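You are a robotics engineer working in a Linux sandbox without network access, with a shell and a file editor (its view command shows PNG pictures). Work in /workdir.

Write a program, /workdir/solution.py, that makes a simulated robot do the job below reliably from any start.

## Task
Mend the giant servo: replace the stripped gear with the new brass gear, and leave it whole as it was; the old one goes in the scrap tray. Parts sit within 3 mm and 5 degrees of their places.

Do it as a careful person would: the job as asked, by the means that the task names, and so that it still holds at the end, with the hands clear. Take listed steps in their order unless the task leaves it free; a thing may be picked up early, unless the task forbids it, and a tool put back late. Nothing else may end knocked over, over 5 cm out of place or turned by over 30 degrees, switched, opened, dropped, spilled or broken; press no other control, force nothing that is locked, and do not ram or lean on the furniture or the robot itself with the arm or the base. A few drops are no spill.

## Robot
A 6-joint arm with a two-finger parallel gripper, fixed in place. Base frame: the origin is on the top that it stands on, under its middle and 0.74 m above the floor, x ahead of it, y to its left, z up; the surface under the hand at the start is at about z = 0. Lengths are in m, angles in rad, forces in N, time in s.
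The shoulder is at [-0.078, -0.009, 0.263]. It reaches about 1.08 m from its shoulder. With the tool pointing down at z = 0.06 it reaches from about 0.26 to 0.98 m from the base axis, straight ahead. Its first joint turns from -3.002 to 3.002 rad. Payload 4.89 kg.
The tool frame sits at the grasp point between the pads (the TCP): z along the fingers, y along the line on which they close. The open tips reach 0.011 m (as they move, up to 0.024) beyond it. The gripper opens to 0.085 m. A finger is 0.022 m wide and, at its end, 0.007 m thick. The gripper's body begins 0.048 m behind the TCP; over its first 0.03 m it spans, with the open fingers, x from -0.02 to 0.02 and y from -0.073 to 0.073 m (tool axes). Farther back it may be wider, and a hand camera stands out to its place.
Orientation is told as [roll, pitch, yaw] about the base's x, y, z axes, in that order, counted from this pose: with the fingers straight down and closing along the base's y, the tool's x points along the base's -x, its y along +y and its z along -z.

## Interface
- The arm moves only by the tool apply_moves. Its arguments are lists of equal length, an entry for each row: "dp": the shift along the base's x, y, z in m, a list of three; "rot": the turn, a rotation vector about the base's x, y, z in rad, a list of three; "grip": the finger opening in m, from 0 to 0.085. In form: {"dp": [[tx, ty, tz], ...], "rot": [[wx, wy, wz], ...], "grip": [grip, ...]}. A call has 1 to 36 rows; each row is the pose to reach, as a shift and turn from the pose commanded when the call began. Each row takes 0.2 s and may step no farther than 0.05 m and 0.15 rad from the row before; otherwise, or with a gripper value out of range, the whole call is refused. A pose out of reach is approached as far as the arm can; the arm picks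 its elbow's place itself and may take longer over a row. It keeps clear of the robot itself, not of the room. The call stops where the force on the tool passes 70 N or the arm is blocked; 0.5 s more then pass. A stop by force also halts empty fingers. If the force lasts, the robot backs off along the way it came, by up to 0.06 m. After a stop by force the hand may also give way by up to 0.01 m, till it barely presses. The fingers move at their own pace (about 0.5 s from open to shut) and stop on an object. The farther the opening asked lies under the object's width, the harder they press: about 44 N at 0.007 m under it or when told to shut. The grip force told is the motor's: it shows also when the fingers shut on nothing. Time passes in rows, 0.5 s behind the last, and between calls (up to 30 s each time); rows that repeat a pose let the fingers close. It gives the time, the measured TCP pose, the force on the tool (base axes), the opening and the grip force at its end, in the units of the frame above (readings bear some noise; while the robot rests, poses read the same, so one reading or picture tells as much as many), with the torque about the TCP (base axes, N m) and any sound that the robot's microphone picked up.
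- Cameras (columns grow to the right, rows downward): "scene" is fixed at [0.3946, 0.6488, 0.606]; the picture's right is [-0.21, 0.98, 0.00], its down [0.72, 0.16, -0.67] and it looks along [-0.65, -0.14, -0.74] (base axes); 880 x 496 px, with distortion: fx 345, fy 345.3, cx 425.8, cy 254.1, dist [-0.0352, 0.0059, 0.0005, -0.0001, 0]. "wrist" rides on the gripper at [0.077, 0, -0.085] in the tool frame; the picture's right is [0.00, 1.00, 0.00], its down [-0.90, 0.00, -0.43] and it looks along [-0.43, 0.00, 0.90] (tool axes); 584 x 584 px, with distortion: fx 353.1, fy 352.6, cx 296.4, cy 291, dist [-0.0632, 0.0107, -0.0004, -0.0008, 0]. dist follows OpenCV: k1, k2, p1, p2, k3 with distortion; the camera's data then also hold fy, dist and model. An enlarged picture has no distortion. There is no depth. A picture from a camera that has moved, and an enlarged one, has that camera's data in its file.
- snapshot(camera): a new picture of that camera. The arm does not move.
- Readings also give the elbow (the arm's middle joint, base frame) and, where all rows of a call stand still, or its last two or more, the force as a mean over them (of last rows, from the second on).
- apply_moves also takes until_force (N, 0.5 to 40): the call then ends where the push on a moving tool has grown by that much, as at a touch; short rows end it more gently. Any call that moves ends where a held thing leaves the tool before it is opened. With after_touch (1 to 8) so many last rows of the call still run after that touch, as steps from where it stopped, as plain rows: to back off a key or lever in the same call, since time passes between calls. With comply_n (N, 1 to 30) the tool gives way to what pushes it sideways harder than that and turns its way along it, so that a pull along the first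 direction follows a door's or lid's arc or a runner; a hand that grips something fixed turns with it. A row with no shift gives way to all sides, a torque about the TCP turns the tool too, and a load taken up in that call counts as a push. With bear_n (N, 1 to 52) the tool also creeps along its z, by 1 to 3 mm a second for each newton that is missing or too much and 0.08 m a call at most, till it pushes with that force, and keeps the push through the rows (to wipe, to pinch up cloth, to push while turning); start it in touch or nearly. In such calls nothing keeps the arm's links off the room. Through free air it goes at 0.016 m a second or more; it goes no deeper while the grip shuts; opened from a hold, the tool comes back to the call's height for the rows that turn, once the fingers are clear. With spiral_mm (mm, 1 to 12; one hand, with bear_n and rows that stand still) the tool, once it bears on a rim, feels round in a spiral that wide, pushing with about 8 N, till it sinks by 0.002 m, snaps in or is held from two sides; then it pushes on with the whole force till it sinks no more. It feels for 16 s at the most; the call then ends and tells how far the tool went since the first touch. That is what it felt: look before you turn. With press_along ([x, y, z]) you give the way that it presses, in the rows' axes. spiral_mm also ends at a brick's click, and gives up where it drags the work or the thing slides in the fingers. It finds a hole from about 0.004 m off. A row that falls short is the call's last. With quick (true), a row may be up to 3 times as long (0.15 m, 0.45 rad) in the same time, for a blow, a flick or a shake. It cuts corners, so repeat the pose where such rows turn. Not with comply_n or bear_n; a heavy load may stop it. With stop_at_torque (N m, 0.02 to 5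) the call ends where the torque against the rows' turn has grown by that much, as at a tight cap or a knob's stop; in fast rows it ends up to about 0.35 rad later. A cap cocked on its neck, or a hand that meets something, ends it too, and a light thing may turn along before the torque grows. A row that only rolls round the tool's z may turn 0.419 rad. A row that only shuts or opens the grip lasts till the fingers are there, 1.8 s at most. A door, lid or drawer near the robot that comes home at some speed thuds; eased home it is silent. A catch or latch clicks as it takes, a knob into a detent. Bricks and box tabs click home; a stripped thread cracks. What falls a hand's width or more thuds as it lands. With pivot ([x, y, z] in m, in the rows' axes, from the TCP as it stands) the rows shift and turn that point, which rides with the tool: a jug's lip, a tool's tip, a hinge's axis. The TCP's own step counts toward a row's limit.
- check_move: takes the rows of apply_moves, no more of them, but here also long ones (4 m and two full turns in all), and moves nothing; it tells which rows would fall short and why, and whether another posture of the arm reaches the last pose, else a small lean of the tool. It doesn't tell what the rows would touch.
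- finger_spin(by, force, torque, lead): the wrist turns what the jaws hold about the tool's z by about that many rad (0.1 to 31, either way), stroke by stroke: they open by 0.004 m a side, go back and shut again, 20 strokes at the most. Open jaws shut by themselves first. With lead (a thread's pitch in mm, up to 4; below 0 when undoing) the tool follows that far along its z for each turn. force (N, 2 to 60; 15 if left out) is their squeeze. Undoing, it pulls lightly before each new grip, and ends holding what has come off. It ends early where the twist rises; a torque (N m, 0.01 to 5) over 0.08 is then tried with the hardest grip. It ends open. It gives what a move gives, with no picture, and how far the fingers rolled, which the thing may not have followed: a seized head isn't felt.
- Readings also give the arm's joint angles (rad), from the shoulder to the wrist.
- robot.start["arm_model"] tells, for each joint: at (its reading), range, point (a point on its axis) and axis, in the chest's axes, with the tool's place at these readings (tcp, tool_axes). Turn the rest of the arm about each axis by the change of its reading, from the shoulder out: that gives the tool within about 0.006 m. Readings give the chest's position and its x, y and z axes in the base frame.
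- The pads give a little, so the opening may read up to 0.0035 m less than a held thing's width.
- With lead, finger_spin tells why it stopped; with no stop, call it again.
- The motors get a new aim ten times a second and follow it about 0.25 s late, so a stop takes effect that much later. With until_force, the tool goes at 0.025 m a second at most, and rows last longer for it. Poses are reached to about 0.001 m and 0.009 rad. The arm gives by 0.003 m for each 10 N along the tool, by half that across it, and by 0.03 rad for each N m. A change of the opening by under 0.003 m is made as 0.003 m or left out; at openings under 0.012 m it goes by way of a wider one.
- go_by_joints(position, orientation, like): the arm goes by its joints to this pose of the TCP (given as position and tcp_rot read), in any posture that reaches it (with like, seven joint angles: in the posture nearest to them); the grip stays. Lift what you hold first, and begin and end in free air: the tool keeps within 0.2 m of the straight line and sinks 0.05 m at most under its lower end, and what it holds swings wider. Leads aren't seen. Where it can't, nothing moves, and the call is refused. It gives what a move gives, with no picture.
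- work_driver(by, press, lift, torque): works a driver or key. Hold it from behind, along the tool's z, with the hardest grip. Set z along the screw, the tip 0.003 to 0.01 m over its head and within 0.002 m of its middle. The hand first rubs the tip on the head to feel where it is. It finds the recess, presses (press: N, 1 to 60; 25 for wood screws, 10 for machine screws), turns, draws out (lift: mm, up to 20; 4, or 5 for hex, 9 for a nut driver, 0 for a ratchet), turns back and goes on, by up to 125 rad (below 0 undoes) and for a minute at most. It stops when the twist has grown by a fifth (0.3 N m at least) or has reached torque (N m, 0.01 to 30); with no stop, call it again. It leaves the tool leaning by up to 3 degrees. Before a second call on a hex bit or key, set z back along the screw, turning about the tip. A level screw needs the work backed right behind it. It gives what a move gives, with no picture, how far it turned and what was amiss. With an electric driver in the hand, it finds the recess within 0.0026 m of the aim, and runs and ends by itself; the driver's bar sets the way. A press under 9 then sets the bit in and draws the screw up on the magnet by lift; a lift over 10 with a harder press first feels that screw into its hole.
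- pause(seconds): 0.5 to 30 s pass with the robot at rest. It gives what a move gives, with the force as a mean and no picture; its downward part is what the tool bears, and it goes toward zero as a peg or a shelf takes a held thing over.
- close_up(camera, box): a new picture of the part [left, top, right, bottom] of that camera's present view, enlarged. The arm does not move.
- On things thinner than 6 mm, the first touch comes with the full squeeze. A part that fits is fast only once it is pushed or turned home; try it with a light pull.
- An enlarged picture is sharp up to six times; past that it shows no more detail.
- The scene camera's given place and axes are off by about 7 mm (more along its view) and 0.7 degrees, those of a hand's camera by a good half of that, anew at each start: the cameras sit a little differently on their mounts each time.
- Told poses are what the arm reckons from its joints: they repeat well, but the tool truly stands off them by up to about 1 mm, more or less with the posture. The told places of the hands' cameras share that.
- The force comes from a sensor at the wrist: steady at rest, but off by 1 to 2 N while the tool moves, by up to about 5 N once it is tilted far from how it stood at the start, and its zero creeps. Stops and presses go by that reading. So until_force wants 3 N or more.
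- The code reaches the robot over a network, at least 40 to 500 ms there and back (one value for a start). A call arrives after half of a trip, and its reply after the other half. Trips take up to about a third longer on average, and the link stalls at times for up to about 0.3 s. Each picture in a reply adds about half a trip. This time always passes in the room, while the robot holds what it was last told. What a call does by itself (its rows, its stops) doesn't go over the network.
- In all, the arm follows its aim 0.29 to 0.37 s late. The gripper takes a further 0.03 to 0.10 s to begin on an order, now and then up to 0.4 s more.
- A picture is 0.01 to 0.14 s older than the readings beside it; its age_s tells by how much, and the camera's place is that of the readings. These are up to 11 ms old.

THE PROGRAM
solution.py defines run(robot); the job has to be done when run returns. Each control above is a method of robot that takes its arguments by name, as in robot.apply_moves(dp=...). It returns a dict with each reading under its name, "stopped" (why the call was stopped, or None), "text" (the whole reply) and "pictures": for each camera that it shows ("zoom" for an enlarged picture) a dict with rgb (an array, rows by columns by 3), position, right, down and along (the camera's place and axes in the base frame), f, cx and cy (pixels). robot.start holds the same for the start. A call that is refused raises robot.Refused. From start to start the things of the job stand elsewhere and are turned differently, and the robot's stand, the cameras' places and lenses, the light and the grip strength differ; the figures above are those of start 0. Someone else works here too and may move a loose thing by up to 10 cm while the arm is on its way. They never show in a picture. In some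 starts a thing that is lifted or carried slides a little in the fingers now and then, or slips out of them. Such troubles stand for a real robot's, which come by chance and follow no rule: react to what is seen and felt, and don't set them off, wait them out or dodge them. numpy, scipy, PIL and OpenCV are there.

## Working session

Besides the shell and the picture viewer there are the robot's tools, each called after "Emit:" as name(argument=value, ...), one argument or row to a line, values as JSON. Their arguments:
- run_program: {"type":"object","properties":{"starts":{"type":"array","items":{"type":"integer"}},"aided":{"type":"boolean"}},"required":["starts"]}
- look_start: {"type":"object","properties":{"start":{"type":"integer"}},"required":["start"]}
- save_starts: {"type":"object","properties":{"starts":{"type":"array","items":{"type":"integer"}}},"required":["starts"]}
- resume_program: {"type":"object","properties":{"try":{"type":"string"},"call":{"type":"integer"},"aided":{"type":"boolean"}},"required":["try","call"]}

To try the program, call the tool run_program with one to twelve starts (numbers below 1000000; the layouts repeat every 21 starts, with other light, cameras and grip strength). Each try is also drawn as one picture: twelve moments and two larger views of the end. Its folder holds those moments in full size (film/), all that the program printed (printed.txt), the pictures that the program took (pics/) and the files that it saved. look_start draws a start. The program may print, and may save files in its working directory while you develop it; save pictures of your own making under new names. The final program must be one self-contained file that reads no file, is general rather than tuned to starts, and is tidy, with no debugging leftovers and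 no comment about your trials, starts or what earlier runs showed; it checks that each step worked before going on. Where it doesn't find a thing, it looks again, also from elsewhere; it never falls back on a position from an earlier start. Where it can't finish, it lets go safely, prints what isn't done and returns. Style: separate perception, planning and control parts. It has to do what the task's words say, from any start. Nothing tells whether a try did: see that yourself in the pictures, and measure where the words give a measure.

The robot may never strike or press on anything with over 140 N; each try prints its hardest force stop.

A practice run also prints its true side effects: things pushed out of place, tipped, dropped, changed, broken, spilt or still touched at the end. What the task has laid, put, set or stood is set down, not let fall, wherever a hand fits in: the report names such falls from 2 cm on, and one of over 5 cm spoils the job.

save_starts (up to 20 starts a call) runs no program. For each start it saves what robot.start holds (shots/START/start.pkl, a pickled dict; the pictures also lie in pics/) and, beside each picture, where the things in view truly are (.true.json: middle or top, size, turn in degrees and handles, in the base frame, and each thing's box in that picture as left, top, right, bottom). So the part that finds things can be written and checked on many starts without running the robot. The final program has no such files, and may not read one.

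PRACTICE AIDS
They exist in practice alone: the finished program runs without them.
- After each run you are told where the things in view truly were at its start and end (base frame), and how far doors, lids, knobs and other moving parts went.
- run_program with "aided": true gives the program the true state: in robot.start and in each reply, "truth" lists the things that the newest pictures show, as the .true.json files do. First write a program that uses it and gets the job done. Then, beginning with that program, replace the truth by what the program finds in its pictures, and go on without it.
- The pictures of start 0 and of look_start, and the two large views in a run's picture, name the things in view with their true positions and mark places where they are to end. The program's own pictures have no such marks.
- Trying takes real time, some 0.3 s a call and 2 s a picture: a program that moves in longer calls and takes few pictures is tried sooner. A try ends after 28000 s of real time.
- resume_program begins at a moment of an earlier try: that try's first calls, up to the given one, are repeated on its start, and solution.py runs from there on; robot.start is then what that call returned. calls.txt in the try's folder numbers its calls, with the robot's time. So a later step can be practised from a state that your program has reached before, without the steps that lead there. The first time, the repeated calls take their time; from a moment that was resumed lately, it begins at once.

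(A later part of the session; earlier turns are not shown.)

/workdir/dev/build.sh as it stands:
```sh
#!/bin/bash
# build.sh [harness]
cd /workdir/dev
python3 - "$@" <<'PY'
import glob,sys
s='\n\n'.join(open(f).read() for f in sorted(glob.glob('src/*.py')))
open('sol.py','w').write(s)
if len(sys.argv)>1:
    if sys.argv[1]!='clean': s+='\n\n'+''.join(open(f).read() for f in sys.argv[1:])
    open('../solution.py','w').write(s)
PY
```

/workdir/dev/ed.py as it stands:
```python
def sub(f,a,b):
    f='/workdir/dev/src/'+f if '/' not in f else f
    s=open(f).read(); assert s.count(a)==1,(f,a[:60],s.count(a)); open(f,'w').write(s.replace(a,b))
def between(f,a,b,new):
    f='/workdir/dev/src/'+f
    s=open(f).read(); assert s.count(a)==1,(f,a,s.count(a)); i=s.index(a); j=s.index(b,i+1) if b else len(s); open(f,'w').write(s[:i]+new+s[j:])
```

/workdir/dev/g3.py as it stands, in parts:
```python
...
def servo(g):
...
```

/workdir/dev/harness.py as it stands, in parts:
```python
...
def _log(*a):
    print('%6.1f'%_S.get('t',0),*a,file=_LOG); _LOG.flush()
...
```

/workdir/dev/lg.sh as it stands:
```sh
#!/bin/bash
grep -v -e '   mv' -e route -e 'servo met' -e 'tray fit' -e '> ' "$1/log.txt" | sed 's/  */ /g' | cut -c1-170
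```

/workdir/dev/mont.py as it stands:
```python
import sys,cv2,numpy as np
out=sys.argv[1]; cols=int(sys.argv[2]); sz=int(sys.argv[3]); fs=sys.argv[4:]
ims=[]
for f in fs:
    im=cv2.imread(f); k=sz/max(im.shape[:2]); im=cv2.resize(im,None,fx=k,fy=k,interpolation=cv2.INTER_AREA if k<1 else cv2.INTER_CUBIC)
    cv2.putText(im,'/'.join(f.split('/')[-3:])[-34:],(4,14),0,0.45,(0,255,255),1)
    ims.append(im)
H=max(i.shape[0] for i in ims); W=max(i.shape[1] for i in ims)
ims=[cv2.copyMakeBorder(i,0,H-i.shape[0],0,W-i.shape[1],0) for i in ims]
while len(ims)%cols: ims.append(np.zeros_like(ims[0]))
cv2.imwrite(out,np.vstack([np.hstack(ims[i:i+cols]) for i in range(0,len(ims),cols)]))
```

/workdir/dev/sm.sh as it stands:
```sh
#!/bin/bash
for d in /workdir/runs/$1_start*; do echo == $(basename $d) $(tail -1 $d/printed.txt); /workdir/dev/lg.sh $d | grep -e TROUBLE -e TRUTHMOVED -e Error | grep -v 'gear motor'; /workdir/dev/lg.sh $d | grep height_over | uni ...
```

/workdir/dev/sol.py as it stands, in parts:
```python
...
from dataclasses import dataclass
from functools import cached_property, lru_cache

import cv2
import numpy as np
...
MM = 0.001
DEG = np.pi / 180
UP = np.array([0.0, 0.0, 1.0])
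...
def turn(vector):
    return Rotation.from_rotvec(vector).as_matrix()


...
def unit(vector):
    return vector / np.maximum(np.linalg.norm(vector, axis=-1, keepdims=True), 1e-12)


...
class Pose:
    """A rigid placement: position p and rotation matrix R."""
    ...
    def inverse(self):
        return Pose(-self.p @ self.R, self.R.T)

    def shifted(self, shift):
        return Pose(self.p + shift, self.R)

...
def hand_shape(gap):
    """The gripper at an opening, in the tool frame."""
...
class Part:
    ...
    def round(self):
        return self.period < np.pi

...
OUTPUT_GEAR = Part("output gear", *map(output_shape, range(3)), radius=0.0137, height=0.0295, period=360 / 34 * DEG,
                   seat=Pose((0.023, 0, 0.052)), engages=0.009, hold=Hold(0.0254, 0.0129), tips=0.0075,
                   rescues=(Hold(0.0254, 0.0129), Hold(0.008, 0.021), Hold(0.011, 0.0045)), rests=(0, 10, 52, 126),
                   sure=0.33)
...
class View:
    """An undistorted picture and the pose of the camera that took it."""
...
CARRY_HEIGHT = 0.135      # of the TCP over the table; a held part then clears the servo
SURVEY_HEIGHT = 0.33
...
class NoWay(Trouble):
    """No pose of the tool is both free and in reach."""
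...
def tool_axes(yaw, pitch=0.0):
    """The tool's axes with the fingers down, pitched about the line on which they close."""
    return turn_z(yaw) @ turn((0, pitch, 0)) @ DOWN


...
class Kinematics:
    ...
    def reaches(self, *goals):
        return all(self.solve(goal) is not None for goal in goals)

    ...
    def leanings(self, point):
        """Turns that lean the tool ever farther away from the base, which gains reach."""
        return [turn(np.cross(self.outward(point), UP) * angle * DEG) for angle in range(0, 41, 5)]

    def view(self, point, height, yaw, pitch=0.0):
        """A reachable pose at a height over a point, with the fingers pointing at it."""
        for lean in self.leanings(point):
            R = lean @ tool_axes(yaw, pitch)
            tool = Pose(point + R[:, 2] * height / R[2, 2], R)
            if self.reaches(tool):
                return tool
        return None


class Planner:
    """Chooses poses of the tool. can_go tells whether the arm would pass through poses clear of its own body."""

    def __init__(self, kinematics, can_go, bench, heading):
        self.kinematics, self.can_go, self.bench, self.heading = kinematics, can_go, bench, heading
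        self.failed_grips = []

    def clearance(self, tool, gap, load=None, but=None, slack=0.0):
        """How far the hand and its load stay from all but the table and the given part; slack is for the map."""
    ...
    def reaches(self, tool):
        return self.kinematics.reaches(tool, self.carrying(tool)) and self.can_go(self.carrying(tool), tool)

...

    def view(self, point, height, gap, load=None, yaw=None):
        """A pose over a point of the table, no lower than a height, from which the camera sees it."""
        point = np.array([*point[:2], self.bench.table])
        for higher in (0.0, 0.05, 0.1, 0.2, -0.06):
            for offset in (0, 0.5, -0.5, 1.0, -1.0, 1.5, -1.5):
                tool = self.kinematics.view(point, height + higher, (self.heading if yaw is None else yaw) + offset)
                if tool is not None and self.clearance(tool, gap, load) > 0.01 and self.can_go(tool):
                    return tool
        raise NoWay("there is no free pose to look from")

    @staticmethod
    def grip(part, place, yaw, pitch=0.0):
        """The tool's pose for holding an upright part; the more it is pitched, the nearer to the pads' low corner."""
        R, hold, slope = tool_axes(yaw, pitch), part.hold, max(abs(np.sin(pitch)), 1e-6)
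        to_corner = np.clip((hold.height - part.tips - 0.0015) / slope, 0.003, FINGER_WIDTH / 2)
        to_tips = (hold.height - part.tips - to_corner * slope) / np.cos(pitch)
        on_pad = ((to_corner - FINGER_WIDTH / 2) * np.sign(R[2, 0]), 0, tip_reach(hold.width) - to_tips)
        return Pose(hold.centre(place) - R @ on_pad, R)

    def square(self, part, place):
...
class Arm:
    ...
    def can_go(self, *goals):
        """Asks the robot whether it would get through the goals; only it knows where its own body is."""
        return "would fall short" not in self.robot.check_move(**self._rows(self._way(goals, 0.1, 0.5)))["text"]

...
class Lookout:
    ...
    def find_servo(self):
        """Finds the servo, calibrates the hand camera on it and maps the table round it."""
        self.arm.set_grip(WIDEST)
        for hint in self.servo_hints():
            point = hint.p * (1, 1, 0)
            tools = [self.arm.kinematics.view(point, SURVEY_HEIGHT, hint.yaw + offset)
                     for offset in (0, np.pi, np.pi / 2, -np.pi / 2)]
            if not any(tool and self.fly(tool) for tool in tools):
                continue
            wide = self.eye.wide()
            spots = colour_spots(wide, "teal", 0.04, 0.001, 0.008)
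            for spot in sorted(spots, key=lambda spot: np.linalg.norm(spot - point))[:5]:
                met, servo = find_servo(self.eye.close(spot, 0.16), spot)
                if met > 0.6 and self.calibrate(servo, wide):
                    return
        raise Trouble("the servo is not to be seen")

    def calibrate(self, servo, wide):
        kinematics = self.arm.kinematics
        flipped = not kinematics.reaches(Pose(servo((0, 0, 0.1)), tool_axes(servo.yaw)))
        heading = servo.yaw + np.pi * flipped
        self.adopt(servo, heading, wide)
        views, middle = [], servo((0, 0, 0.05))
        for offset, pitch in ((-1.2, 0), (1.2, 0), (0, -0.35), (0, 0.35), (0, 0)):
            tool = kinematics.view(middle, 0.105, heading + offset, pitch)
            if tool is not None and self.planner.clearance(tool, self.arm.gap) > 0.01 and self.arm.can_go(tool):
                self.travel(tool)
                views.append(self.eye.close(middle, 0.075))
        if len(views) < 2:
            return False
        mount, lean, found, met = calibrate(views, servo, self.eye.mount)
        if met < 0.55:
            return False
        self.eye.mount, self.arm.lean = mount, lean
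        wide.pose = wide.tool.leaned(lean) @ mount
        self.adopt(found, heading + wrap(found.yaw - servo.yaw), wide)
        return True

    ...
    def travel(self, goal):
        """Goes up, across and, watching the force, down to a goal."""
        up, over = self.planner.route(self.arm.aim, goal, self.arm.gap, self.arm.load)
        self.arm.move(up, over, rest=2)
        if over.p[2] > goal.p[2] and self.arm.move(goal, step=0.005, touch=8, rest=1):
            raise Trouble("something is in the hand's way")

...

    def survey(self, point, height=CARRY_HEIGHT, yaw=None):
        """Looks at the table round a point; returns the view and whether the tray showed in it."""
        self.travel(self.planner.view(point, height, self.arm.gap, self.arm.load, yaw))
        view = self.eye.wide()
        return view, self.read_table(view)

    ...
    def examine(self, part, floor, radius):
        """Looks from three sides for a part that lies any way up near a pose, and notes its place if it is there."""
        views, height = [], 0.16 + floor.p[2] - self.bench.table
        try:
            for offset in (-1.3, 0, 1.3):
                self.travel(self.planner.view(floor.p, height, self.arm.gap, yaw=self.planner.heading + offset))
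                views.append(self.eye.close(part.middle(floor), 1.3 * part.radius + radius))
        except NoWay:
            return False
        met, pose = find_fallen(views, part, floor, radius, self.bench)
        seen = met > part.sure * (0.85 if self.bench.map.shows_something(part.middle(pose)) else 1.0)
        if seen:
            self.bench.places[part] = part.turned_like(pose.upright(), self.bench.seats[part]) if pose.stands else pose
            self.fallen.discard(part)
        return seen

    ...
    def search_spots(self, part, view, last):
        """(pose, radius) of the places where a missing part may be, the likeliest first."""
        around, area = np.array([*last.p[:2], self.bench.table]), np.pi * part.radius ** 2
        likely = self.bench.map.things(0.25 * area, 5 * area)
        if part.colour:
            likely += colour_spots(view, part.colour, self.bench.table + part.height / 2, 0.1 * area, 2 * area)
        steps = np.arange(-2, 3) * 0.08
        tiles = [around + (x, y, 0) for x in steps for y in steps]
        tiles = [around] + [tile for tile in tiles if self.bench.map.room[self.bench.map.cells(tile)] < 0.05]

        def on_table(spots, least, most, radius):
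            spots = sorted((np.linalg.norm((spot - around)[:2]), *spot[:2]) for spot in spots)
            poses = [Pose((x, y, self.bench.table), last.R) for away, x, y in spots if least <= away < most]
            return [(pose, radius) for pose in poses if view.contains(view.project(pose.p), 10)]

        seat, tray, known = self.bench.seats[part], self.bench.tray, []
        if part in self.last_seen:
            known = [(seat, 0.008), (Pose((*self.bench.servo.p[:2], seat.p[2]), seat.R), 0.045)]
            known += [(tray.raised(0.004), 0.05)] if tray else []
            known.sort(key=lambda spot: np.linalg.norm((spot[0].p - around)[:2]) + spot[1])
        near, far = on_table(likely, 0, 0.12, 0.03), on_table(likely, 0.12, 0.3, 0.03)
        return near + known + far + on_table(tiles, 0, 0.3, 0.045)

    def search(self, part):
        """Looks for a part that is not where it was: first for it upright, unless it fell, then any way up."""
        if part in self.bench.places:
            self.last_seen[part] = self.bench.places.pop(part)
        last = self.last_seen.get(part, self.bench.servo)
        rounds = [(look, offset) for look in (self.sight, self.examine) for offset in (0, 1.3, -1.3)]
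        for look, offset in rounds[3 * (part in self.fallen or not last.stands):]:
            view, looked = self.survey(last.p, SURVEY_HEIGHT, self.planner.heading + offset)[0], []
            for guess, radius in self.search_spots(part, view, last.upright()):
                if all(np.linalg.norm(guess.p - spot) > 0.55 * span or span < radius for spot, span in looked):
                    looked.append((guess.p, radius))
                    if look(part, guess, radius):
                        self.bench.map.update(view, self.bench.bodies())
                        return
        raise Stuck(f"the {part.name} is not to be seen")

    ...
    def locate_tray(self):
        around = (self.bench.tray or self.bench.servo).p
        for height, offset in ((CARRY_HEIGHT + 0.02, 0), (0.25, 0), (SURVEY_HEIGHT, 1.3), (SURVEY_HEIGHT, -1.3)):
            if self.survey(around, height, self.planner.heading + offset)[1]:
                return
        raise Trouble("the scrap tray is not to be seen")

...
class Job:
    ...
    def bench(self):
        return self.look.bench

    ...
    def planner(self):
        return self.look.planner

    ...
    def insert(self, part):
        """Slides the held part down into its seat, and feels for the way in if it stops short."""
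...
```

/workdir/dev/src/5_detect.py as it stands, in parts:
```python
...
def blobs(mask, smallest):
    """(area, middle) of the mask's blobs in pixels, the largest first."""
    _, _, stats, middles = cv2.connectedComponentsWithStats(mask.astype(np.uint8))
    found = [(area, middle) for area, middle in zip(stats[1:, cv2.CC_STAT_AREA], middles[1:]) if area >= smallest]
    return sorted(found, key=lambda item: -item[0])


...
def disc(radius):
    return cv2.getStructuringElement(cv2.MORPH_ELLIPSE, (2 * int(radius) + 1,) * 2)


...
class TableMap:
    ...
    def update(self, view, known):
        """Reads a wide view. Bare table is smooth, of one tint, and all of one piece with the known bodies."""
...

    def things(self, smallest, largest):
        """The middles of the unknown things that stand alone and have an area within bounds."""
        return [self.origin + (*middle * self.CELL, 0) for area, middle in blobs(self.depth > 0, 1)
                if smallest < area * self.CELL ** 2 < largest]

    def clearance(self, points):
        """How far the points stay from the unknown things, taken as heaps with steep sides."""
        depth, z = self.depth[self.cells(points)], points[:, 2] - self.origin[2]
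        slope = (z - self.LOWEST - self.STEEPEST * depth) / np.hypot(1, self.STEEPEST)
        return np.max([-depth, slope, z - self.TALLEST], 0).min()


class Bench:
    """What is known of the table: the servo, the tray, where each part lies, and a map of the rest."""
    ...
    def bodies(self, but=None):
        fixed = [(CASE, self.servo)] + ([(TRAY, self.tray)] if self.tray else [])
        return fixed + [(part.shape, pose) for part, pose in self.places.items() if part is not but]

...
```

```bash
cd /workdir/dev; python3 - <<'E'
from ed import *
sub('1_geo.py','from functools import cached_property, lru_cache\n','from functools import cached_property, lru_cache\nfrom itertools import product\n')
between('5_detect.py','    def things(self, smallest, largest):','    def clearance(self, points):','''    def things(self, radius):
        """The middles of the unknown things, and of the bumps on large ones, that may be a part of a radius."""
        small = cv2.morphologyEx((self.depth > 0).astype(np.uint8), cv2.MORPH_TOPHAT, disc(2.3 * radius / self.CELL))
        found = blobs(cv2.morphologyEx(small, cv2.MORPH_OPEN, disc(3)), 1)
        return [self.origin + (*middle * self.CELL, 0) for area, middle in found
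                if 0.25 < area * self.CELL ** 2 / (np.pi * radius ** 2) < 5]

''')
sub('8_job.py','self.bench.map.things(0.25 * area, 5 * area)','self.bench.map.things(part.radius)')
between('6_plan.py','    def view(self, point, height, yaw, pitch=0.0):','class Planner:','''    def view(self, point, height, axes):
        """A reachable pose at a height over a point, with the fingers pointing at it and nearly the given axes."""
        for lean in self.leanings(point):
            R = lean @ axes
            tool = Pose(point + R[:, 2] * height / R[2, 2], R)
            if self.reaches(tool):
                return tool
        return None


''')
between('6_plan.py','    def view(self, point, height, gap, load=None, yaw=None):','    @staticmethod\n    def grip(','''    def view(self, point, height, gap, load=None, turned=0.0):
        """A free pose from which the camera sees a point of the table: over it, or else leaning toward the servo."""
        point = np.array([*point[:2], self.bench.table])
        hinge = np.cross(UP, unit(self.bench.servo.p - point))
        for lean, higher, offset in product((0, 20, 35), (0, 0.05, 0.1, 0.2, -0.06), (0, 0.5, -0.5, 1, -1, 1.5, -1.5)):
            axes = turn(hinge * lean * DEG) @ tool_axes(self.heading + turned + offset)
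            tool = self.kinematics.view(point, height + higher, axes)
            if tool is not None and self.clearance(tool, gap, load) > 0.01 and self.can_go(tool):
                return tool
        raise NoWay("there is no free pose to look from")

''')
sub('8_job.py','self.arm.kinematics.view(point, SURVEY_HEIGHT, hint.yaw + offset)','self.arm.kinematics.view(point, SURVEY_HEIGHT, tool_axes(hint.yaw + offset))')
sub('8_job.py','kinematics.view(middle, 0.105, heading + offset, pitch)','kinematics.view(middle, 0.105, tool_axes(heading + offset, pitch))')
sub('8_job.py','def survey(self, point, height=CARRY_HEIGHT, yaw=None):','def survey(self, point, height=CARRY_HEIGHT, turned=0.0):')
sub('8_job.py','self.arm.gap, self.arm.load, yaw))','self.arm.gap, self.arm.load, turned))')
sub('8_job.py','''            for offset in (-1.3, 0, 1.3):
                self.travel(self.planner.view(floor.p, height, self.arm.gap, yaw=self.planner.heading + offset))''','''            for turned in (-1.3, 0, 1.3):
                self.travel(self.planner.view(floor.p, height, self.arm.gap, turned=turned))''')
sub('8_job.py','''        rounds = [(look, offset) for look in (self.sight, self.examine) for offset in (0, 1.3, -1.3)]
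        for look, offset in rounds[3 * (part in self.fallen or not last.stands):]:
            view, looked = self.survey(last.p, SURVEY_HEIGHT, self.planner.heading + offset)[0], []''','''        looks = (self.examine,) if part in self.fallen or not last.stands else (self.sight, self.examine)
        for look, turned in product(looks, (0, 1.3, -1.3)):
            view, looked = self.survey(last.p, SURVEY_HEIGHT, turned)[0], []''')
sub('8_job.py','''        for height, offset in ((CARRY_HEIGHT + 0.02, 0), (0.25, 0), (SURVEY_HEIGHT, 1.3), (SURVEY_HEIGHT, -1.3)):
            if self.survey(around, height, self.planner.heading + offset)[1]:''','''        for height, turned in ((CARRY_HEIGHT + 0.02, 0), (0.25, 0), (SURVEY_HEIGHT, 1.3), (SURVEY_HEIGHT, -1.3)):
            if self.survey(around, height, turned)[1]:''')
E
./build.sh; cat util.py | head -40; cat > /tmp/m.py <<'E'
import sys,glob,pickle; sys.path.insert(0,'/workdir/dev')
from sol import *
def load(f):
    d=pickle.load(open(f,'rb')); im=cv2.imdecode(d['jpg'],1)[:,:,::-1]
    p,R=d['pose']; v=View(dict(rgb=im,f=d['f'],cx=d['centre'][0],cy=d['centre'][1],position=p,right=R[:,0],down=R[:,1],along=R[:,2]))
    v.tool=Pose(*d['tool']); v.covers=[(hand_shape(round(d['gap'],4)),v.tool)]; return v,d
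for run,upto in (('024_start10',18),('024_start10',76),('024_start16',87)):
    fs=[f for f in sorted(glob.glob(f'/workdir/runs/{run}/*_wide.pkl')) if 7<=int(f.split('/')[-1][:3])<=upto]
    b=None
    for f in fs:
        v,d=load(f)
        if b is None: b=Bench(Pose(*d['servo']))
        b.map.update(v,b.bodies())
    t=np.array(d['truth']['output gear']['centre'])
    print(run,upto,[ (np.round(b.servo.inverse()(x)[:2]*1e3).tolist(),round(np.linalg.norm((x-t)[:2])*1e3)) for x in b.map.things(OUTPUT_GEAR.radius)])
E
python3 /tmp/m.py
```

```text
import pickle,glob,sys,os
sys.path.insert(0,'/workdir/dev')
import numpy as np, cv2
np.set_printoptions(precision=3,suppress=True,linewidth=170)
def load(run,name,k=0):
    f=sorted(glob.glob(f'/workdir/runs/{run}/*{name}.pkl'))[k]; r=pickle.load(open(f,'rb'))
    r['pic']=list(r['pictures'].values())[0]; r['T']={t['name']:t for t in r.get('truth',[])}
    return r
def draw(V,view,items,k=1):
    im=np.ascontiguousarray(view.rgb[:,:,::-1].astype(np.uint8))
    if k!=1: im=cv2.resize(im,None,fx=k,fy=k,interpolation=cv2.INTER_CUBIC)
    for it in items:
        _,px,n=V.outline(view,*it)
        for p in px: cv2.circle(im,tuple(np.rint(((p+0.5)*k-0.5)*16).astype(int)),12,(0,0,255),-1,cv2.LINE_AA,4)
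    return im
def grid(ims,cols,name='/workdir/pics/a.png',sz=None):
    if sz: ims=[cv2.resize(i,None,fx=sz/max(i.shape[:2]),fy=sz/max(i.shape[:2]),interpolation=cv2.INTER_AREA) for i in ims]
    H=max(i.shape[0] for i in ims); W=max(i.shape[1] for i in ims)
    ims=[cv2.copyMakeBorder(i,0,H-i.shape[0],0,W-i.shape[1],0) for i in ims]
    while len(ims)%cols: ims.append(np.zeros_like(ims[0]))
    cv2.imwrite(name,np.vstack([np.hstack(ims[i:i+cols]) for i in range(0,len(ims),cols)]))
def gadjust(V,scene,spread,reaches,blur=1.2):
    from scipy.spatial import cKDTree
    spread=np.asarray(spread,float); x=np.zeros(len(spread))
    for reach in reaches:
        found=[]
        for view,cam,shape,pose,covers in scene(x*spread):
            view.pose=cam
            pts,px,n=V.outline(view,shape,pose,covers)
            d,i=cKDTree(shape.points).query(pts); k=d<1e-9; px,n,i=px[k],n[k],i[k]
            off,cl=V.find_edges(view,px,n,reach,blur)
            found.append((i,px+off[:,None]*n,n,cl,len(shape.points)))
        def misses(x):
            out=[]
            for (view,cam,shape,pose,_),(i,g,n,_,N) in zip(scene(x*spread),found):
                assert N==len(shape.points)
                out.append(((view.project(pose(shape.points[i]),cam)-g)*n).sum(1))
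            return out
        cl=np.concatenate([f[3] for f in found]); r0=np.concatenate(misses(x))
        J=np.array([np.concatenate(misses(x+1e-6*e))-r0 for e in np.eye(len(x))]).T*1e6
024_start10 18 [([315.0, -18.0], 480), ([-20.0, -106.0], 314), ([-114.0, 194.0], 2), ([-75.0, -392.0], 587), ([33.0, 61.0], 199), ([59.0, -102.0], 343)]
024_start10 76 [([315.0, -18.0], 480), ([-19.0, -103.0], 312), ([-112.0, 193.0], 4), ([-247.0, 269.0], 152), ([37.0, 64.0], 200), ([-75.0, -392.0], 587), ([-387.0, 396.0], 338)]
024_start16 87 [([317.0, -18.0], 567), ([-97.0, 65.0], 218), ([136.0, -309.0], 436), ([-244.0, -97.0], 2), ([305.0, -239.0], 568), ([-309.0, 250.0], 351), ([-171.0, -390.0], 304)]
```

```bash
cd /workdir/dev; cat > faults.py <<'E'

# ---- injected faults (practice only)
_RNG=np.random.default_rng()
_ins=Job.insert
def _ins2(self,part):
    n=_S.setdefault('ins',{}); n[part.name]=n.get(part.name,0)+1
    if n[part.name]>1: return _ins(self,part)
    a=_RNG.uniform(0,2*np.pi); bias=np.array([np.cos(a),np.sin(a),0])*_RNG.uniform(0.9,2.0)*MM
    _log('INJECT bias',part.name,bias*1e3)
    ml=self.look.measure_load; done=[0]
    def ml2():
        load=self.arm.load
        if done[0]: load.held=load.held.shifted(-bias)
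        ml(); load.held=load.held.shifted(bias); done[0]=1
    self.look.measure_load=ml2
    try: return _ins(self,part)
    finally: del self.look.measure_load
Job.insert=_ins2
_run=run
def run(robot):
    robot.start['pictures']['scene']['rgb']=np.zeros_like(robot.start['pictures']['scene']['rgb'])
    _run(robot)
E
./build.sh harness.py faults.py
```

```text
(no output)
```

Emit:
run_program(
  starts=[1,5,7,9,17,18],
  aided=true,
)

```text
start 1: the program ran to its end; ended at 155 s after 166 calls; force stops 0; side effects: none; picture: runs/025_start1/film.png
truly, at the start (base frame, m): new brass gear middle [0.505, -0.003, 0.006], turned 10.0 degrees; gear cover middle [0.52, -0.057, 0.063], turned 0.0 degrees; horn disc middle [0.543, -0.057, 0.081], turned 0.0 degrees; scrap tray top [0.651, 0.003, 0.004], turned -83.0 degrees; servo leaflet middle [0.51, 0.215, 0.133], turned -3.0 degrees
truly, at the end (base frame, m): new brass gear middle [0.505, -0.003, 0.006], turned 10.0 degrees; gear cover middle [0.52, -0.057, 0.063], turned 0.0 degrees; horn disc middle [0.543, -0.057, 0.081], turned 0.0 degrees; scrap tray top [0.651, 0.003, 0.004], turned -83.0 degrees; servo leaflet middle [0.51, 0.215, 0.133], turned -3.0 degrees
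Trying again, since the servo is not to be seen.
Trying again, since the servo is not to be seen.
Trying again, since the servo is not to be seen.
Trying again, since the servo is not to be seen.
Trying again, since the servo is not to be seen.
Trying again, since the servo is not to be seen.
Stopped, since the servo is not to be seen. Not done: find the servo; take off the horn disc; take off the gear cover; take out the output gear; put the stripped gear in the scrap tray; fit the brass gear; put back the output gear; put back the gear cover; put back the horn disc; see that the stripped gear is still in the tray.
t 154.1 pics 28 cpu 12

start 5: the program ran to its end; ended at 411 s after 265 calls; force stops 0; side effects: none; picture: runs/025_start5/film.png
truly, at the start (base frame, m): new brass gear middle [0.593, -0.29, 0.006], turned -19.0 degrees; gear cover middle [0.52, -0.157, 0.063], turned 0.0 degrees; horn disc middle [0.543, -0.157, 0.081], turned 0.0 degrees; scrap tray top [0.634, -0.17, 0.004], turned -98.0 degrees; servo leaflet middle [0.587, 0.074, 0.133], turned 0.0 degrees; rover aerial middle [0.827, -0.105, 0.044], turned 0.0 degrees; scrap tray middle [0.634, -0.17, 0.011], turned -98.0 degrees; aerial block middle [0.827, -0.105, 0.007], turned 0.0 degrees
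truly, at the end (base frame, m): gear cover middle [0.52, -0.157, 0.063], turned 0.0 degrees; horn disc middle [0.543, -0.157, 0.081], turned 1.0 degrees; stripped gear middle [0.633, -0.17, 0.01], turned 0.0 degrees; scrap tray top [0.634, -0.17, 0.004], turned -98.0 degrees; scrap tray middle [0.634, -0.17, 0.011], turned -98.0 degrees; servo leaflet middle [0.587, 0.074, 0.133], turned 0.0 degrees; rover aerial middle [0.827, -0.105, 0.044], turned 0.0 degrees; aerial block middle [0.827, -0.105, 0.007], turned 0.0 degrees; rover receiver middle [0.833, -0.177, 0.008], turned -10.0 degrees; rover wheel middle [0.905, -0.16, 0.032], turned -157.0 degrees
The servo is mended and the stripped gear is in the scrap tray.
t 410.6 pics 67 cpu 47

start 7: the program ran to its end; ended at 282 s after 206 calls; force stops 0; side effects: none; picture: runs/025_start7/film.png
truly, at the start (base frame, m): new brass gear middle [0.576, -0.561, -0.054], turned 93.0 degrees; gear cover middle [0.693, -0.57, 0.003], turned -90.0 degrees; horn disc middle [0.693, -0.593, 0.021], turned -90.0 degrees; scrap tray top [0.624, -0.771, -0.056], turned -178.0 degrees
truly, at the end (base frame, m): new brass gear middle [0.693, -0.575, 0.003], turned 90.0 degrees; output gear middle [0.693, -0.593, 0.007], turned -90.0 degrees; gear cover middle [0.563, -0.631, -0.049], turned -90.0 degrees; horn disc middle [0.593, -0.49, -0.054], turned -90.0 degrees; scrap tray top [0.624, -0.771, -0.056], turned -178.0 degrees; scrap tray middle [0.624, -0.771, -0.049], turned -178.0 degrees; servo leaflet middle [0.954, -0.465, 0.073], turned -78.0 degrees; rover aerial middle [0.745, -0.877, -0.016], turned -90.0 degrees; aerial block middle [0.745, -0.877, -0.053], turned -90.0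 degrees; rover receiver middle [0.673, -0.883, -0.052], turned -100.0 degrees; rover wheel middle [0.69, -0.955, -0.028], turned 113.0 degrees
Stopped, since the arm did not get there (out of reach). Not done: put back the gear cover; put back the horn disc; see that the stripped gear is still in the tray.
t 282.4 pics 46 cpu 30

start 9: the program ran to its end; ended at 292 s after 222 calls; force stops 0; side effects: none; picture: runs/025_start9/film.png
truly, at the start (base frame, m): new brass gear middle [0.605, -0.707, -0.054], turned -79.0 degrees; gear cover middle [0.693, -0.57, 0.003], turned -90.0 degrees; horn disc middle [0.693, -0.593, 0.021], turned -90.0 degrees; scrap tray top [0.762, -0.741, -0.056], turned 3.0 degrees
truly, at the end (base frame, m): new brass gear middle [0.693, -0.575, 0.003], turned -71.0 degrees; output gear middle [0.693, -0.593, 0.007], turned -91.0 degrees; gear cover middle [0.533, -0.45, -0.049], turned -90.0 degrees; horn disc middle [0.583, -0.55, -0.054], turned -90.0 degrees; stripped gear middle [0.733, -0.73, -0.05], turned -87.0 degrees; scrap tray top [0.76, -0.741, -0.056], turned 3.0 degrees; scrap tray middle [0.76, -0.741, -0.049], turned 3.0 degrees; servo leaflet middle [0.966, -0.517, 0.073], turned -98.0 degrees; rover aerial middle [0.745, -0.877, -0.016], turned -90.0 degrees; aerial block middle [0.745, -0.877, -0.053], turned -90.0 degrees; rover receiver middle [0.673, -0.883, -0.052], turned -100.0 degrees; rover wheel middle [0.69, -0.955, -0.028], turned 113.0 degrees
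Stopped, since the arm did not get there (out of reach). Not done: put back the gear cover; put back the horn disc; see that the stripped gear is still in the tray.
t 291.7 pics 51 cpu 32

start 17: the program ran to its end; ended at 563 s after 317 calls; force stops 0; side effects: none; picture: runs/025_start17/film.png
truly, at the start (base frame, m): new brass gear middle [0.094, 0.634, -0.054], turned 162.0 degrees; gear cover middle [0.054, 0.752, 0.003], turned 45.0 degrees; horn disc middle [0.071, 0.768, 0.021], turned 45.0 degrees; scrap tray top [0.137, 0.916, -0.056], turned -10.0 degrees
truly, at the end (base frame, m): gear cover middle [0.054, 0.752, 0.003], turned 45.0 degrees; horn disc middle [0.071, 0.768, 0.021], turned 93.0 degrees; stripped gear middle [0.137, 0.915, -0.05], turned 45.0 degrees; scrap tray top [0.137, 0.916, -0.056], turned -10.0 degrees; scrap tray middle [0.137, 0.916, -0.049], turned -10.0 degrees; servo leaflet middle [-0.16, 0.911, 0.073], turned 47.0 degrees; rover aerial middle [0.235, 1.006, -0.016], turned 45.0 degrees; aerial block middle [0.235, 1.006, -0.053], turned 45.0 degrees; rover receiver middle [0.29, 0.959, -0.052], turned 35.0 degrees; rover wheel middle [0.329, 1.022, -0.028], turned -112.0 degrees
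Trying again, since the horn disc slipped out of the fingers.
The servo is mended and the stripped gear is in the scrap tray.
t 562.7 pics 75 cpu 62

start 18: the program ran to its end; ended at 286 s after 216 calls; force stops 0; side effects: none; picture: runs/025_start18/film.png
truly, at the start (base frame, m): new brass gear middle [0.579, -0.358, 0.006], turned -127.0 degrees; gear cover middle [0.398, -0.337, 0.063], turned -45.0 degrees; horn disc middle [0.414, -0.354, 0.081], turned -45.0 degrees; scrap tray top [0.49, -0.465, 0.004], turned 36.0 degrees
truly, at the end (base frame, m): gear cover middle [0.398, -0.337, 0.063], turned -45.0 degrees; horn disc middle [0.414, -0.353, 0.081], turned -45.0 degrees; stripped gear middle [0.489, -0.464, 0.01], turned -45.0 degrees; scrap tray top [0.49, -0.465, 0.004], turned 36.0 degrees; scrap tray middle [0.49, -0.465, 0.011], turned 36.0 degrees; servo leaflet middle [0.674, -0.16, 0.133], turned -59.0 degrees; rover aerial middle [0.652, -0.518, 0.044], turned -45.0 degrees; aerial block middle [0.652, -0.518, 0.007], turned -45.0 degrees; rover receiver middle [0.605, -0.573, 0.008], turned -55.0 degrees; rover wheel middle [0.668, -0.612, 0.032], turned 158.0 degrees
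The servo is mended and the stripped gear is in the scrap tray.
t 285.9 pics 50 cpu 31
```

```bash
cd /workdir; for s in 7 9; do echo == $s; tail -22 runs/025_start$s/log.txt | sed 's/  */ /g' | cut -c1-330; done; dev/sm.sh 025; grep -h INJECT runs/025_start*/log.txt | sed 's/  */ /g'
```

```text
== 7
 256.1 SHORT time_s: 256.1 ; position: [0.6941, -0.5727, 0.0239] ; tcp_rot: [-0.004, -0.009, -1.569] ; force: [-6.0, 6.3, 27.9] ; torque: [0.01, 0.03, 0.01] ; finger_gap: 0.0381 ; grip_force: 28.7 ; joint angles: [-0.89, 1.159, 0.0, 0.857, 2.019, 1.578, 0.679] ; elbow: [0.311, -0.2981, 0.4329] ; joints allow a turn about the too
 256.1 TROUBLE the arm did not get there (out of reach) [] [ 694.1 -572.7 23.9]
 259.0 mv 11 [ 0. 0. 51.4] {'until_force': 30} p [0.6934, -0.572, 0.06] F [-0.3, 0.2, -1.1] gap 0.0381 []
 259.0 SHORT time_s: 259.0 ; position: [0.6934, -0.572, 0.06] ; tcp_rot: [-0.005, 0.0, -1.569] ; force: [-0.3, 0.2, -1.1] ; torque: [-0.02, -0.06, -0.01] ; finger_gap: 0.0381 ; grip_force: 29.7 ; joint angles: [-0.892, 1.112, 0.0, 0.848, 1.958, 1.574, 0.677] ; elbow: [0.3051, -0.2921, 0.451] ; joints allow a turn about the tool'
 259.0 > set_aside
 259.0 = choose_spot (array([ 59.51, -130.23, -0. ]), 0, 'pitch', 0, 'tilt', 0) 0.0s
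 259.0 = route 135 135 0.0s
 261.5 mv 8 [-130.04 -122.55 15.3 ] {} p [0.5635, -0.6941, 0.0756] F [-0.3, 0.5, -0.4] gap 0.0381 []
 261.5 tray fit 0.59 [ 15.14 -0.9 -10.7 ] 0.3s
 261.5 = route 135 135 0.0s
 263.7 mv 4 [ 0.23 62.9 0. ] {} p [0.5632, -0.6312, 0.0758] F [-0.3, -0.5, -0.5] gap 0.0381 []
 267.6 mv 16 [ 0. 0. -71.41] {'until_force': 8} p [0.5636, -0.6315, 0.0039] F [-0.2, 0.6, -0.5] gap 0.0381 []
 267.6 held 45 gear cover met 0.87 shift [-1.27 0.72 -0.55] turn 0.0 tilt 0.0 err [-0.86 -0.28 -0.14] yaw 0.4 tilt 0.1/0 0.4s
 269.4 mv 2 [-0.73 1.26 0. ] {} p [0.5627, -0.6302, 0.0043] F [0.2, 0.1, -0.4] gap 0.0381 []
 271.3 mv 6 [ 0. 0. -29.55] {'until_force': 5} p [0.563, -0.6303, -0.0248] F [-0.3, -0.1, -0.2] gap 0.0381 []
 273.0 mv 6 [ 0. 0. -11.] {'until_force': 3} p [0.5629, -0.6303, -0.0315] F [-0.2, 0.2, 0.4] gap 0.0381 ['stopped in row 6: the force on the tool changed by as much as was aske']
 274.2 mv 1 [0. 0. 0.] {} p [0.5629, -0.6303, -0.0315] F [-0.3, 0.3, -0.2] gap 0.048 []
 274.2 > confirm gear cover
 276.1 mv 6 [ 0. 0. 32.84] {} p [0.5631, -0.6304, 0.0018] F [-0.3, -0.5, -0.8] gap 0.048 []
 276.1 rest 46 gear cover met 0.90 r 0.008 shift [ 0.25 -0.47 -0.28] err [-0.54 0.29 0.19] yaw 0.4 tilt 0.2/0 0.6s
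 280.6 mv 15 [ 0. 0. 73.97] {'until_force': 30} p [0.563, -0.63, 0.0751] F [-0.4, 0.0, -1.0] gap 0.048 []
 282.4 mv 5 [130.26 60.14 85. ] {} p [0.6932, -0.5697, 0.1607] F [-0.7, -0.3, -0.3] gap 0.048 []
== 9
 266.1 SHORT time_s: 266.1 ; position: [0.6943, -0.5697, 0.0204] ; tcp_rot: [0.002, -0.009, -1.564] ; force: [-4.4, 5.8, 28.8] ; torque: [-0.05, 0.17, 0.02] ; finger_gap: 0.038 ; grip_force: 29.5 ; joint angles: [-0.888, 1.155, 0.0, 0.874, 2.037, 1.576, 0.675] ; elbow: [0.3109, -0.297, 0.4349] ; joints allow a turn about the too
 266.1 TROUBLE the arm did not get there (out of reach) [] [ 694.3 -569.7 20.4]
 269.0 mv 11 [ 0. 0. 53.25] {'until_force': 30} p [0.6931, -0.5688, 0.0582] F [0.3, -0.4, -0.5] gap 0.038 []
 269.0 SHORT time_s: 269.0 ; position: [0.6931, -0.5688, 0.0582] ; tcp_rot: [-0.002, 0.002, -1.567] ; force: [0.3, -0.4, -0.5] ; torque: [0.06, 0.07, -0.01] ; finger_gap: 0.038 ; grip_force: 30.0 ; joint angles: [-0.89, 1.107, 0.0, 0.864, 1.969, 1.571, 0.677] ; elbow: [0.3051, -0.291, 0.4529] ; joints allow a turn about the tool
 269.0 > set_aside
 269.0 = choose_spot (array([-120.79, -159.4 , -0. ]), 0, 'pitch', 0, 'tilt', 0) 0.0s
 269.0 = route 135 135 0.0s
 271.4 mv 8 [-158.66 54.78 15.45] {} p [0.5345, -0.5134, 0.0738] F [1.0, -0.3, -0.3] gap 0.038 []
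 271.4 tray fit 0.00 None 0.0s
 271.4 = route 135 135 0.0s
 273.4 mv 4 [-1.28 65.63 0. ] {} p [0.5329, -0.448, 0.0736] F [0.5, -0.4, -0.5] gap 0.038 []
 277.3 mv 16 [ 0. 0. -71.24] {'until_force': 8} p [0.5332, -0.4477, 0.0022] F [0.8, -0.1, 0.4] gap 0.038 []
 277.3 held 50 gear cover met 0.88 shift [ 0.99 -0.87 -0. ] turn 0.3 tilt 1.8 err [-0.03 0.15 0.13] yaw 0.5 tilt 1.8/2 0.3s
 278.8 mv 2 [ 0.89 -1.9 0. ] {} p [0.5337, -0.4504, 0.0022] F [0.4, -0.2, 0.3] gap 0.038 []
 280.7 mv 6 [ 0. 0. -29.] {'until_force': 5} p [0.5337, -0.4505, -0.0268] F [0.7, -0.2, 0.0] gap 0.038 []
 282.4 mv 6 [ 0. 0. -11.] {'until_force': 3} p [0.534, -0.4506, -0.0332] F [0.5, 0.0, 0.4] gap 0.038 ['stopped in row 6: the force on the tool changed by as much as was aske']
 283.5 mv 1 [0. 0. 0.] {} p [0.534, -0.4506, -0.0332] F [0.4, -0.1, -0.2] gap 0.0481 []
 283.5 > confirm gear cover
 285.3 mv 6 [ 0. 0. 32.48] {} p [0.5337, -0.4501, -0.0002] F [0.3, -0.2, -0.5] gap 0.0481 []
 285.3 rest 51 gear cover met 0.90 r 0.008 shift [-0.05 0.2 0.83] err [-0.01 -0.12 0.57] yaw 0.5 tilt 0.2/0 0.6s
 289.7 mv 15 [ 0. 0. 74.37] {'until_force': 30} p [0.5336, -0.45, 0.0738] F [0.3, -0.1, -0.1] gap 0.0481 []
 291.7 mv 6 [ 160.08 -119.43 85. ] {} p [0.6942, -0.5697, 0.1589] F [0.2, -0.4, -0.5] gap 0.0481 []
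== 025_start1 t 154.1 pics 28 cpu 12
 15.9 TROUBLE the servo is not to be seen [] [528.3 370.1 379.7]
 42.7 TROUBLE the servo is not to be seen [] [528. 369.9 379.6]
 65.4 TROUBLE the servo is not to be seen [] [528.2 369.8 380. ]
 89.3 TROUBLE the servo is not to be seen [] [527.9 369.8 379.6]
 104.2 TROUBLE the servo is not to be seen [] [528.2 370.2 380.1]
 131.2 TROUBLE the servo is not to be seen [] [528. 369.6 379.4]
 154.1 TROUBLE the servo is not to be seen [] [528.1 369.5 380.3]

== 025_start17 t 562.7 pics 75 cpu 62
 67.4 TROUBLE the horn disc slipped out of the fingers [([0.173, 0.683, -0.054], 180)] [144.4 692. 6.7]
13.4 lat [ 0.21 0.38 13.39]  | 13.4 lat [ 0.22 0.25 13.4 ]  | -1.0 lat [ 0.73 -1.57 -1. ]  | -0.5 lat [-0.16 0.38 -0.47]  | 1.8 lat [ 0.8 -0.56 1.83]  | 1.2 lat [0.16 0.87 1.17]  | 
== 025_start18 t 285.9 pics 50 cpu 31
-0.4 lat [-0.97 0.6 -0.36]  | 0.1 lat [-1. 0.54 0.12]  | 2.2 lat [-0.89 -0.37 2.23]  | 1.1 lat [-0.37 -0.02 1.08]  | 
== 025_start5 t 410.6 pics 67 cpu 47
12.9 lat [-0.15 -0.05 12.92]  | 13.0 lat [-0.07 0.11 12.97]  | -0.8 lat [ 0.58 1.76 -0.82]  | -0.8 lat [ 0.78 1.76 -0.82]  | 4.2 lat [-0.23 0.83 4.17]  | 4.2 lat [-0.3 0.81 4.23]  | -0.8 lat [-0.44 1.02 -0.82]  | -0.8 lat [-0.4 1.01 -0.82]  | 1.0 lat [0.34 1. 1.03]  | 0.8 lat [-0.54 0.48 0.81]  | 
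== 025_start7 t 282.4 pics 46 cpu 30
 256.1 TROUBLE the arm did not get there (out of reach) [] [ 694.1 -572.7 23.9]
-0.8 lat [ 0.86 0.9 -0.81]  | 6.3 lat [-0.22 -0.19 6.28]  | 6.3 lat [-0.22 -0.17 6.28]  | -0.7 lat [-0.59 -0.93 -0.72]  | -0.7 lat [-0.69 -0.93 -0.72]  | 3.0 lat [ 0.19 -0.15 3.02]  | 
== 025_start9 t 291.7 pics 51 cpu 32
 266.1 TROUBLE the arm did not get there (out of reach) [] [ 694.3 -569.7 20.4]
0.5 lat [-0.87 -0.05 0.46]  | 7.0 lat [ 0.61 -0.1 6.96]  | 7.0 lat [ 0.6 -0.09 6.95]  | -0.3 lat [ 1. -0.99 -0.34]  | 2.9 lat [ 0.81 -0.26 2.94]  | 2.0 lat [0.9 0.44 2.04]  | 
 248.5 INJECT bias brass gear [-0.06 -1.8 0. ]
 292.5 INJECT bias output gear [0.93 0.5 0. ]
 331.9 INJECT bias gear cover [-1.02 -1.06 0. ]
 536.5 INJECT bias horn disc [-0.05 1.51 0. ]
 173.3 INJECT bias brass gear [0.84 0.72 0. ]
 204.1 INJECT bias output gear [1.03 0.25 0. ]
 234.7 INJECT bias gear cover [ 0.62 -0.79 0. ]
 267.2 INJECT bias horn disc [ 1.06 -0.77 0. ]
 242.6 INJECT bias brass gear [-0.12 1.84 0. ]
 281.5 INJECT bias output gear [0.81 1.02 0. ]
 337.1 INJECT bias gear cover [-0.63 1.2 0. ]
 389.2 INJECT bias horn disc [1.09 1.12 0. ]
 176.8 INJECT bias brass gear [-0.77 0.98 0. ]
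 207.8 INJECT bias output gear [ 0.58 -1.24 0. ]
 243.5 INJECT bias gear cover [ 1.65 -0.71 0. ]
 169.7 INJECT bias brass gear [1.79 0.19 0. ]
 199.3 INJECT bias output gear [-1.16 -1.01 0. ]
 247.7 INJECT bias gear cover [-1.62 0.84 0. ]
```

```bash
cd /workdir; head -30 runs/025_start1/log.txt | sed 's/  */ /g' | cut -c1-200; ls runs/025_start1/pics | head -12; python3 dev/mont.py /tmp/a.png 4 380 $(ls runs/025_start1/pics/*wrist*.png | head -5) runs/025_start1/film/00*
```

```text
 1.1 mv 1 [0. 0. 0.] {} p [0.5282, 0.3699, 0.287] F [0.0, -0.1, -0.1] gap 0.0851 []
 3.8 mv 8 [ 0. 0. 93.] {} p [0.5281, 0.3701, 0.38] F [0.4, -0.3, 0.2] gap 0.0851 []
 7.8 mv 13 [0. 0. 0.] {} p [0.5284, 0.3699, 0.3798] F [0.3, 0.2, -0.4] gap 0.0851 []
 11.9 mv 13 [0. 0. 0.] {} p [0.5281, 0.3696, 0.3796] F [-0.3, 0.6, -1.0] gap 0.0851 []
 15.9 mv 13 [0. 0. 0.] {} p [0.5283, 0.3701, 0.3797] F [0.0, 0.4, -1.8] gap 0.0851 []
 15.9 servo met 0.28 [-733.82 -7.51 41.5 ] -168
 15.9 CHECK would fall short: row 9, 10, 11, 12, 13 (row 9: joint 6 at its end (1 is at the shoulder); short by 0.001 m and 2.443 rad; another posture of the arm 
 15.9 CHECK would fall short: row 9, 10, 11, 12, 13 (row 9: joint 6 at its end (1 is at the shoulder); short by 0.001 m and 2.443 rad; another posture of the arm 
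 15.9 CHECK would fall short: row 9, 10, 11, 12, 13 (row 9: joint 6 at its end (1 is at the shoulder); short by 0.001 m and 2.443 rad; another posture of the arm 
 15.9 CHECK would fall short: row 9, 10, 11, 12, 13 (row 9: joint 6 at its end (1 is at the shoulder); short by 0.001 m and 2.443 rad; another posture of the arm 
 15.9 CHECK would fall short: row 9, 10, 11, 12, 13 (row 9: joint 6 at its end (1 is at the shoulder); short by 0.001 m and 2.443 rad; another posture of the arm 
 15.9 CHECK would fall short: row 9, 10, 11 (row 9: joint 6 at its end (1 is at the shoulder); short by 0.002 m and 2.531 rad; another posture of the arm reaches 
 15.9 CHECK would fall short: row 9, 10, 11 (row 9: joint 6 at its end (1 is at the shoulder); short by 0.002 m and 2.531 rad; another posture of the arm reaches 
 15.9 CHECK would fall short: row 9, 10, 11 (row 9: joint 6 at its end (1 is at the shoulder); short by 0.002 m and 2.531 rad; another posture of the arm reaches 
 15.9 CHECK would fall short: row 9, 10, 11 (row 9: joint 6 at its end (1 is at the shoulder); short by 0.002 m and 2.531 rad; another posture of the arm reaches 
 15.9 CHECK would fall short: row 9, 10, 11 (row 9: joint 6 at its end (1 is at the shoulder); short by 0.002 m and 2.531 rad; another posture of the arm reaches 
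 15.9 TROUBLE the servo is not to be seen [] [528.3 370.1 379.7]
 20.4 mv 1 [0. 0. 0.] {} p [0.5284, 0.3701, 0.3797] F [-0.1, 0.2, -1.7] gap 0.0851 []
 21.7 mv 1 [0. 0. 0.] {} p [0.5284, 0.3701, 0.3797] F [0.0, 0.3, -1.6] gap 0.0851 []
 21.7 servo met 0.25 [-675.15 2.77 36.84] -167
 21.7 servo met 0.25 [-670.63 4.04 37.88] -167
 21.7 CHECK would fall short: row 9, 10, 11, 12, 13 (row 9: joint 6 at its end (1 is at the shoulder); short by 0.001 m and 2.443 rad; another posture of the arm 
 21.7 CHECK would fall short: row 9, 10, 11, 12, 13 (row 9: joint 6 at its end (1 is at the shoulder); short by 0.001 m and 2.443 rad; another posture of the arm 
 21.7 CHECK would fall short: row 9, 10, 11, 12, 13 (row 9: joint 6 at its end (1 is at the shoulder); short by 0.001 m and 2.443 rad; another posture of the arm 
 21.7 CHECK would fall short: row 9, 10, 11, 12, 13 (row 9: joint 6 at its end (1 is at the shoulder); short by 0.001 m and 2.443 rad; another posture of the arm 
 21.7 CHECK would fall short: row 9, 10, 11, 12, 13 (row 9: joint 6 at its end (1 is at the shoulder); short by 0.001 m and 2.443 rad; another posture of the arm 
 21.7 CHECK would fall short: row 9, 10, 11 (row 9: joint 6 at its end (1 is at the shoulder); short by 0.002 m and 2.531 rad; another posture of the arm reaches 
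 21.7 CHECK would fall short: row 9, 10, 11 (row 9: joint 6 at its end (1 is at the shoulder); short by 0.002 m and 2.531 rad; another posture of the arm reaches 
 21.7 CHECK would fall short: row 9, 10, 11 (row 9: joint 6 at its end (1 is at the shoulder); short by 0.002 m and 2.531 rad; another posture of the arm reaches 
 21.7 CHECK would fall short: row 9, 10, 11 (row 9: joint 6 at its end (1 is at the shoulder); short by 0.002 m and 2.531 rad; another posture of the arm reaches 
000_scene.json
000_scene.png
000_wrist.json
000_wrist.png
004_wrist.json
004_wrist.png
008_wrist.json
008_wrist.png
011_wrist.json
011_wrist.png
015_wrist.json
015_wrist.png
```

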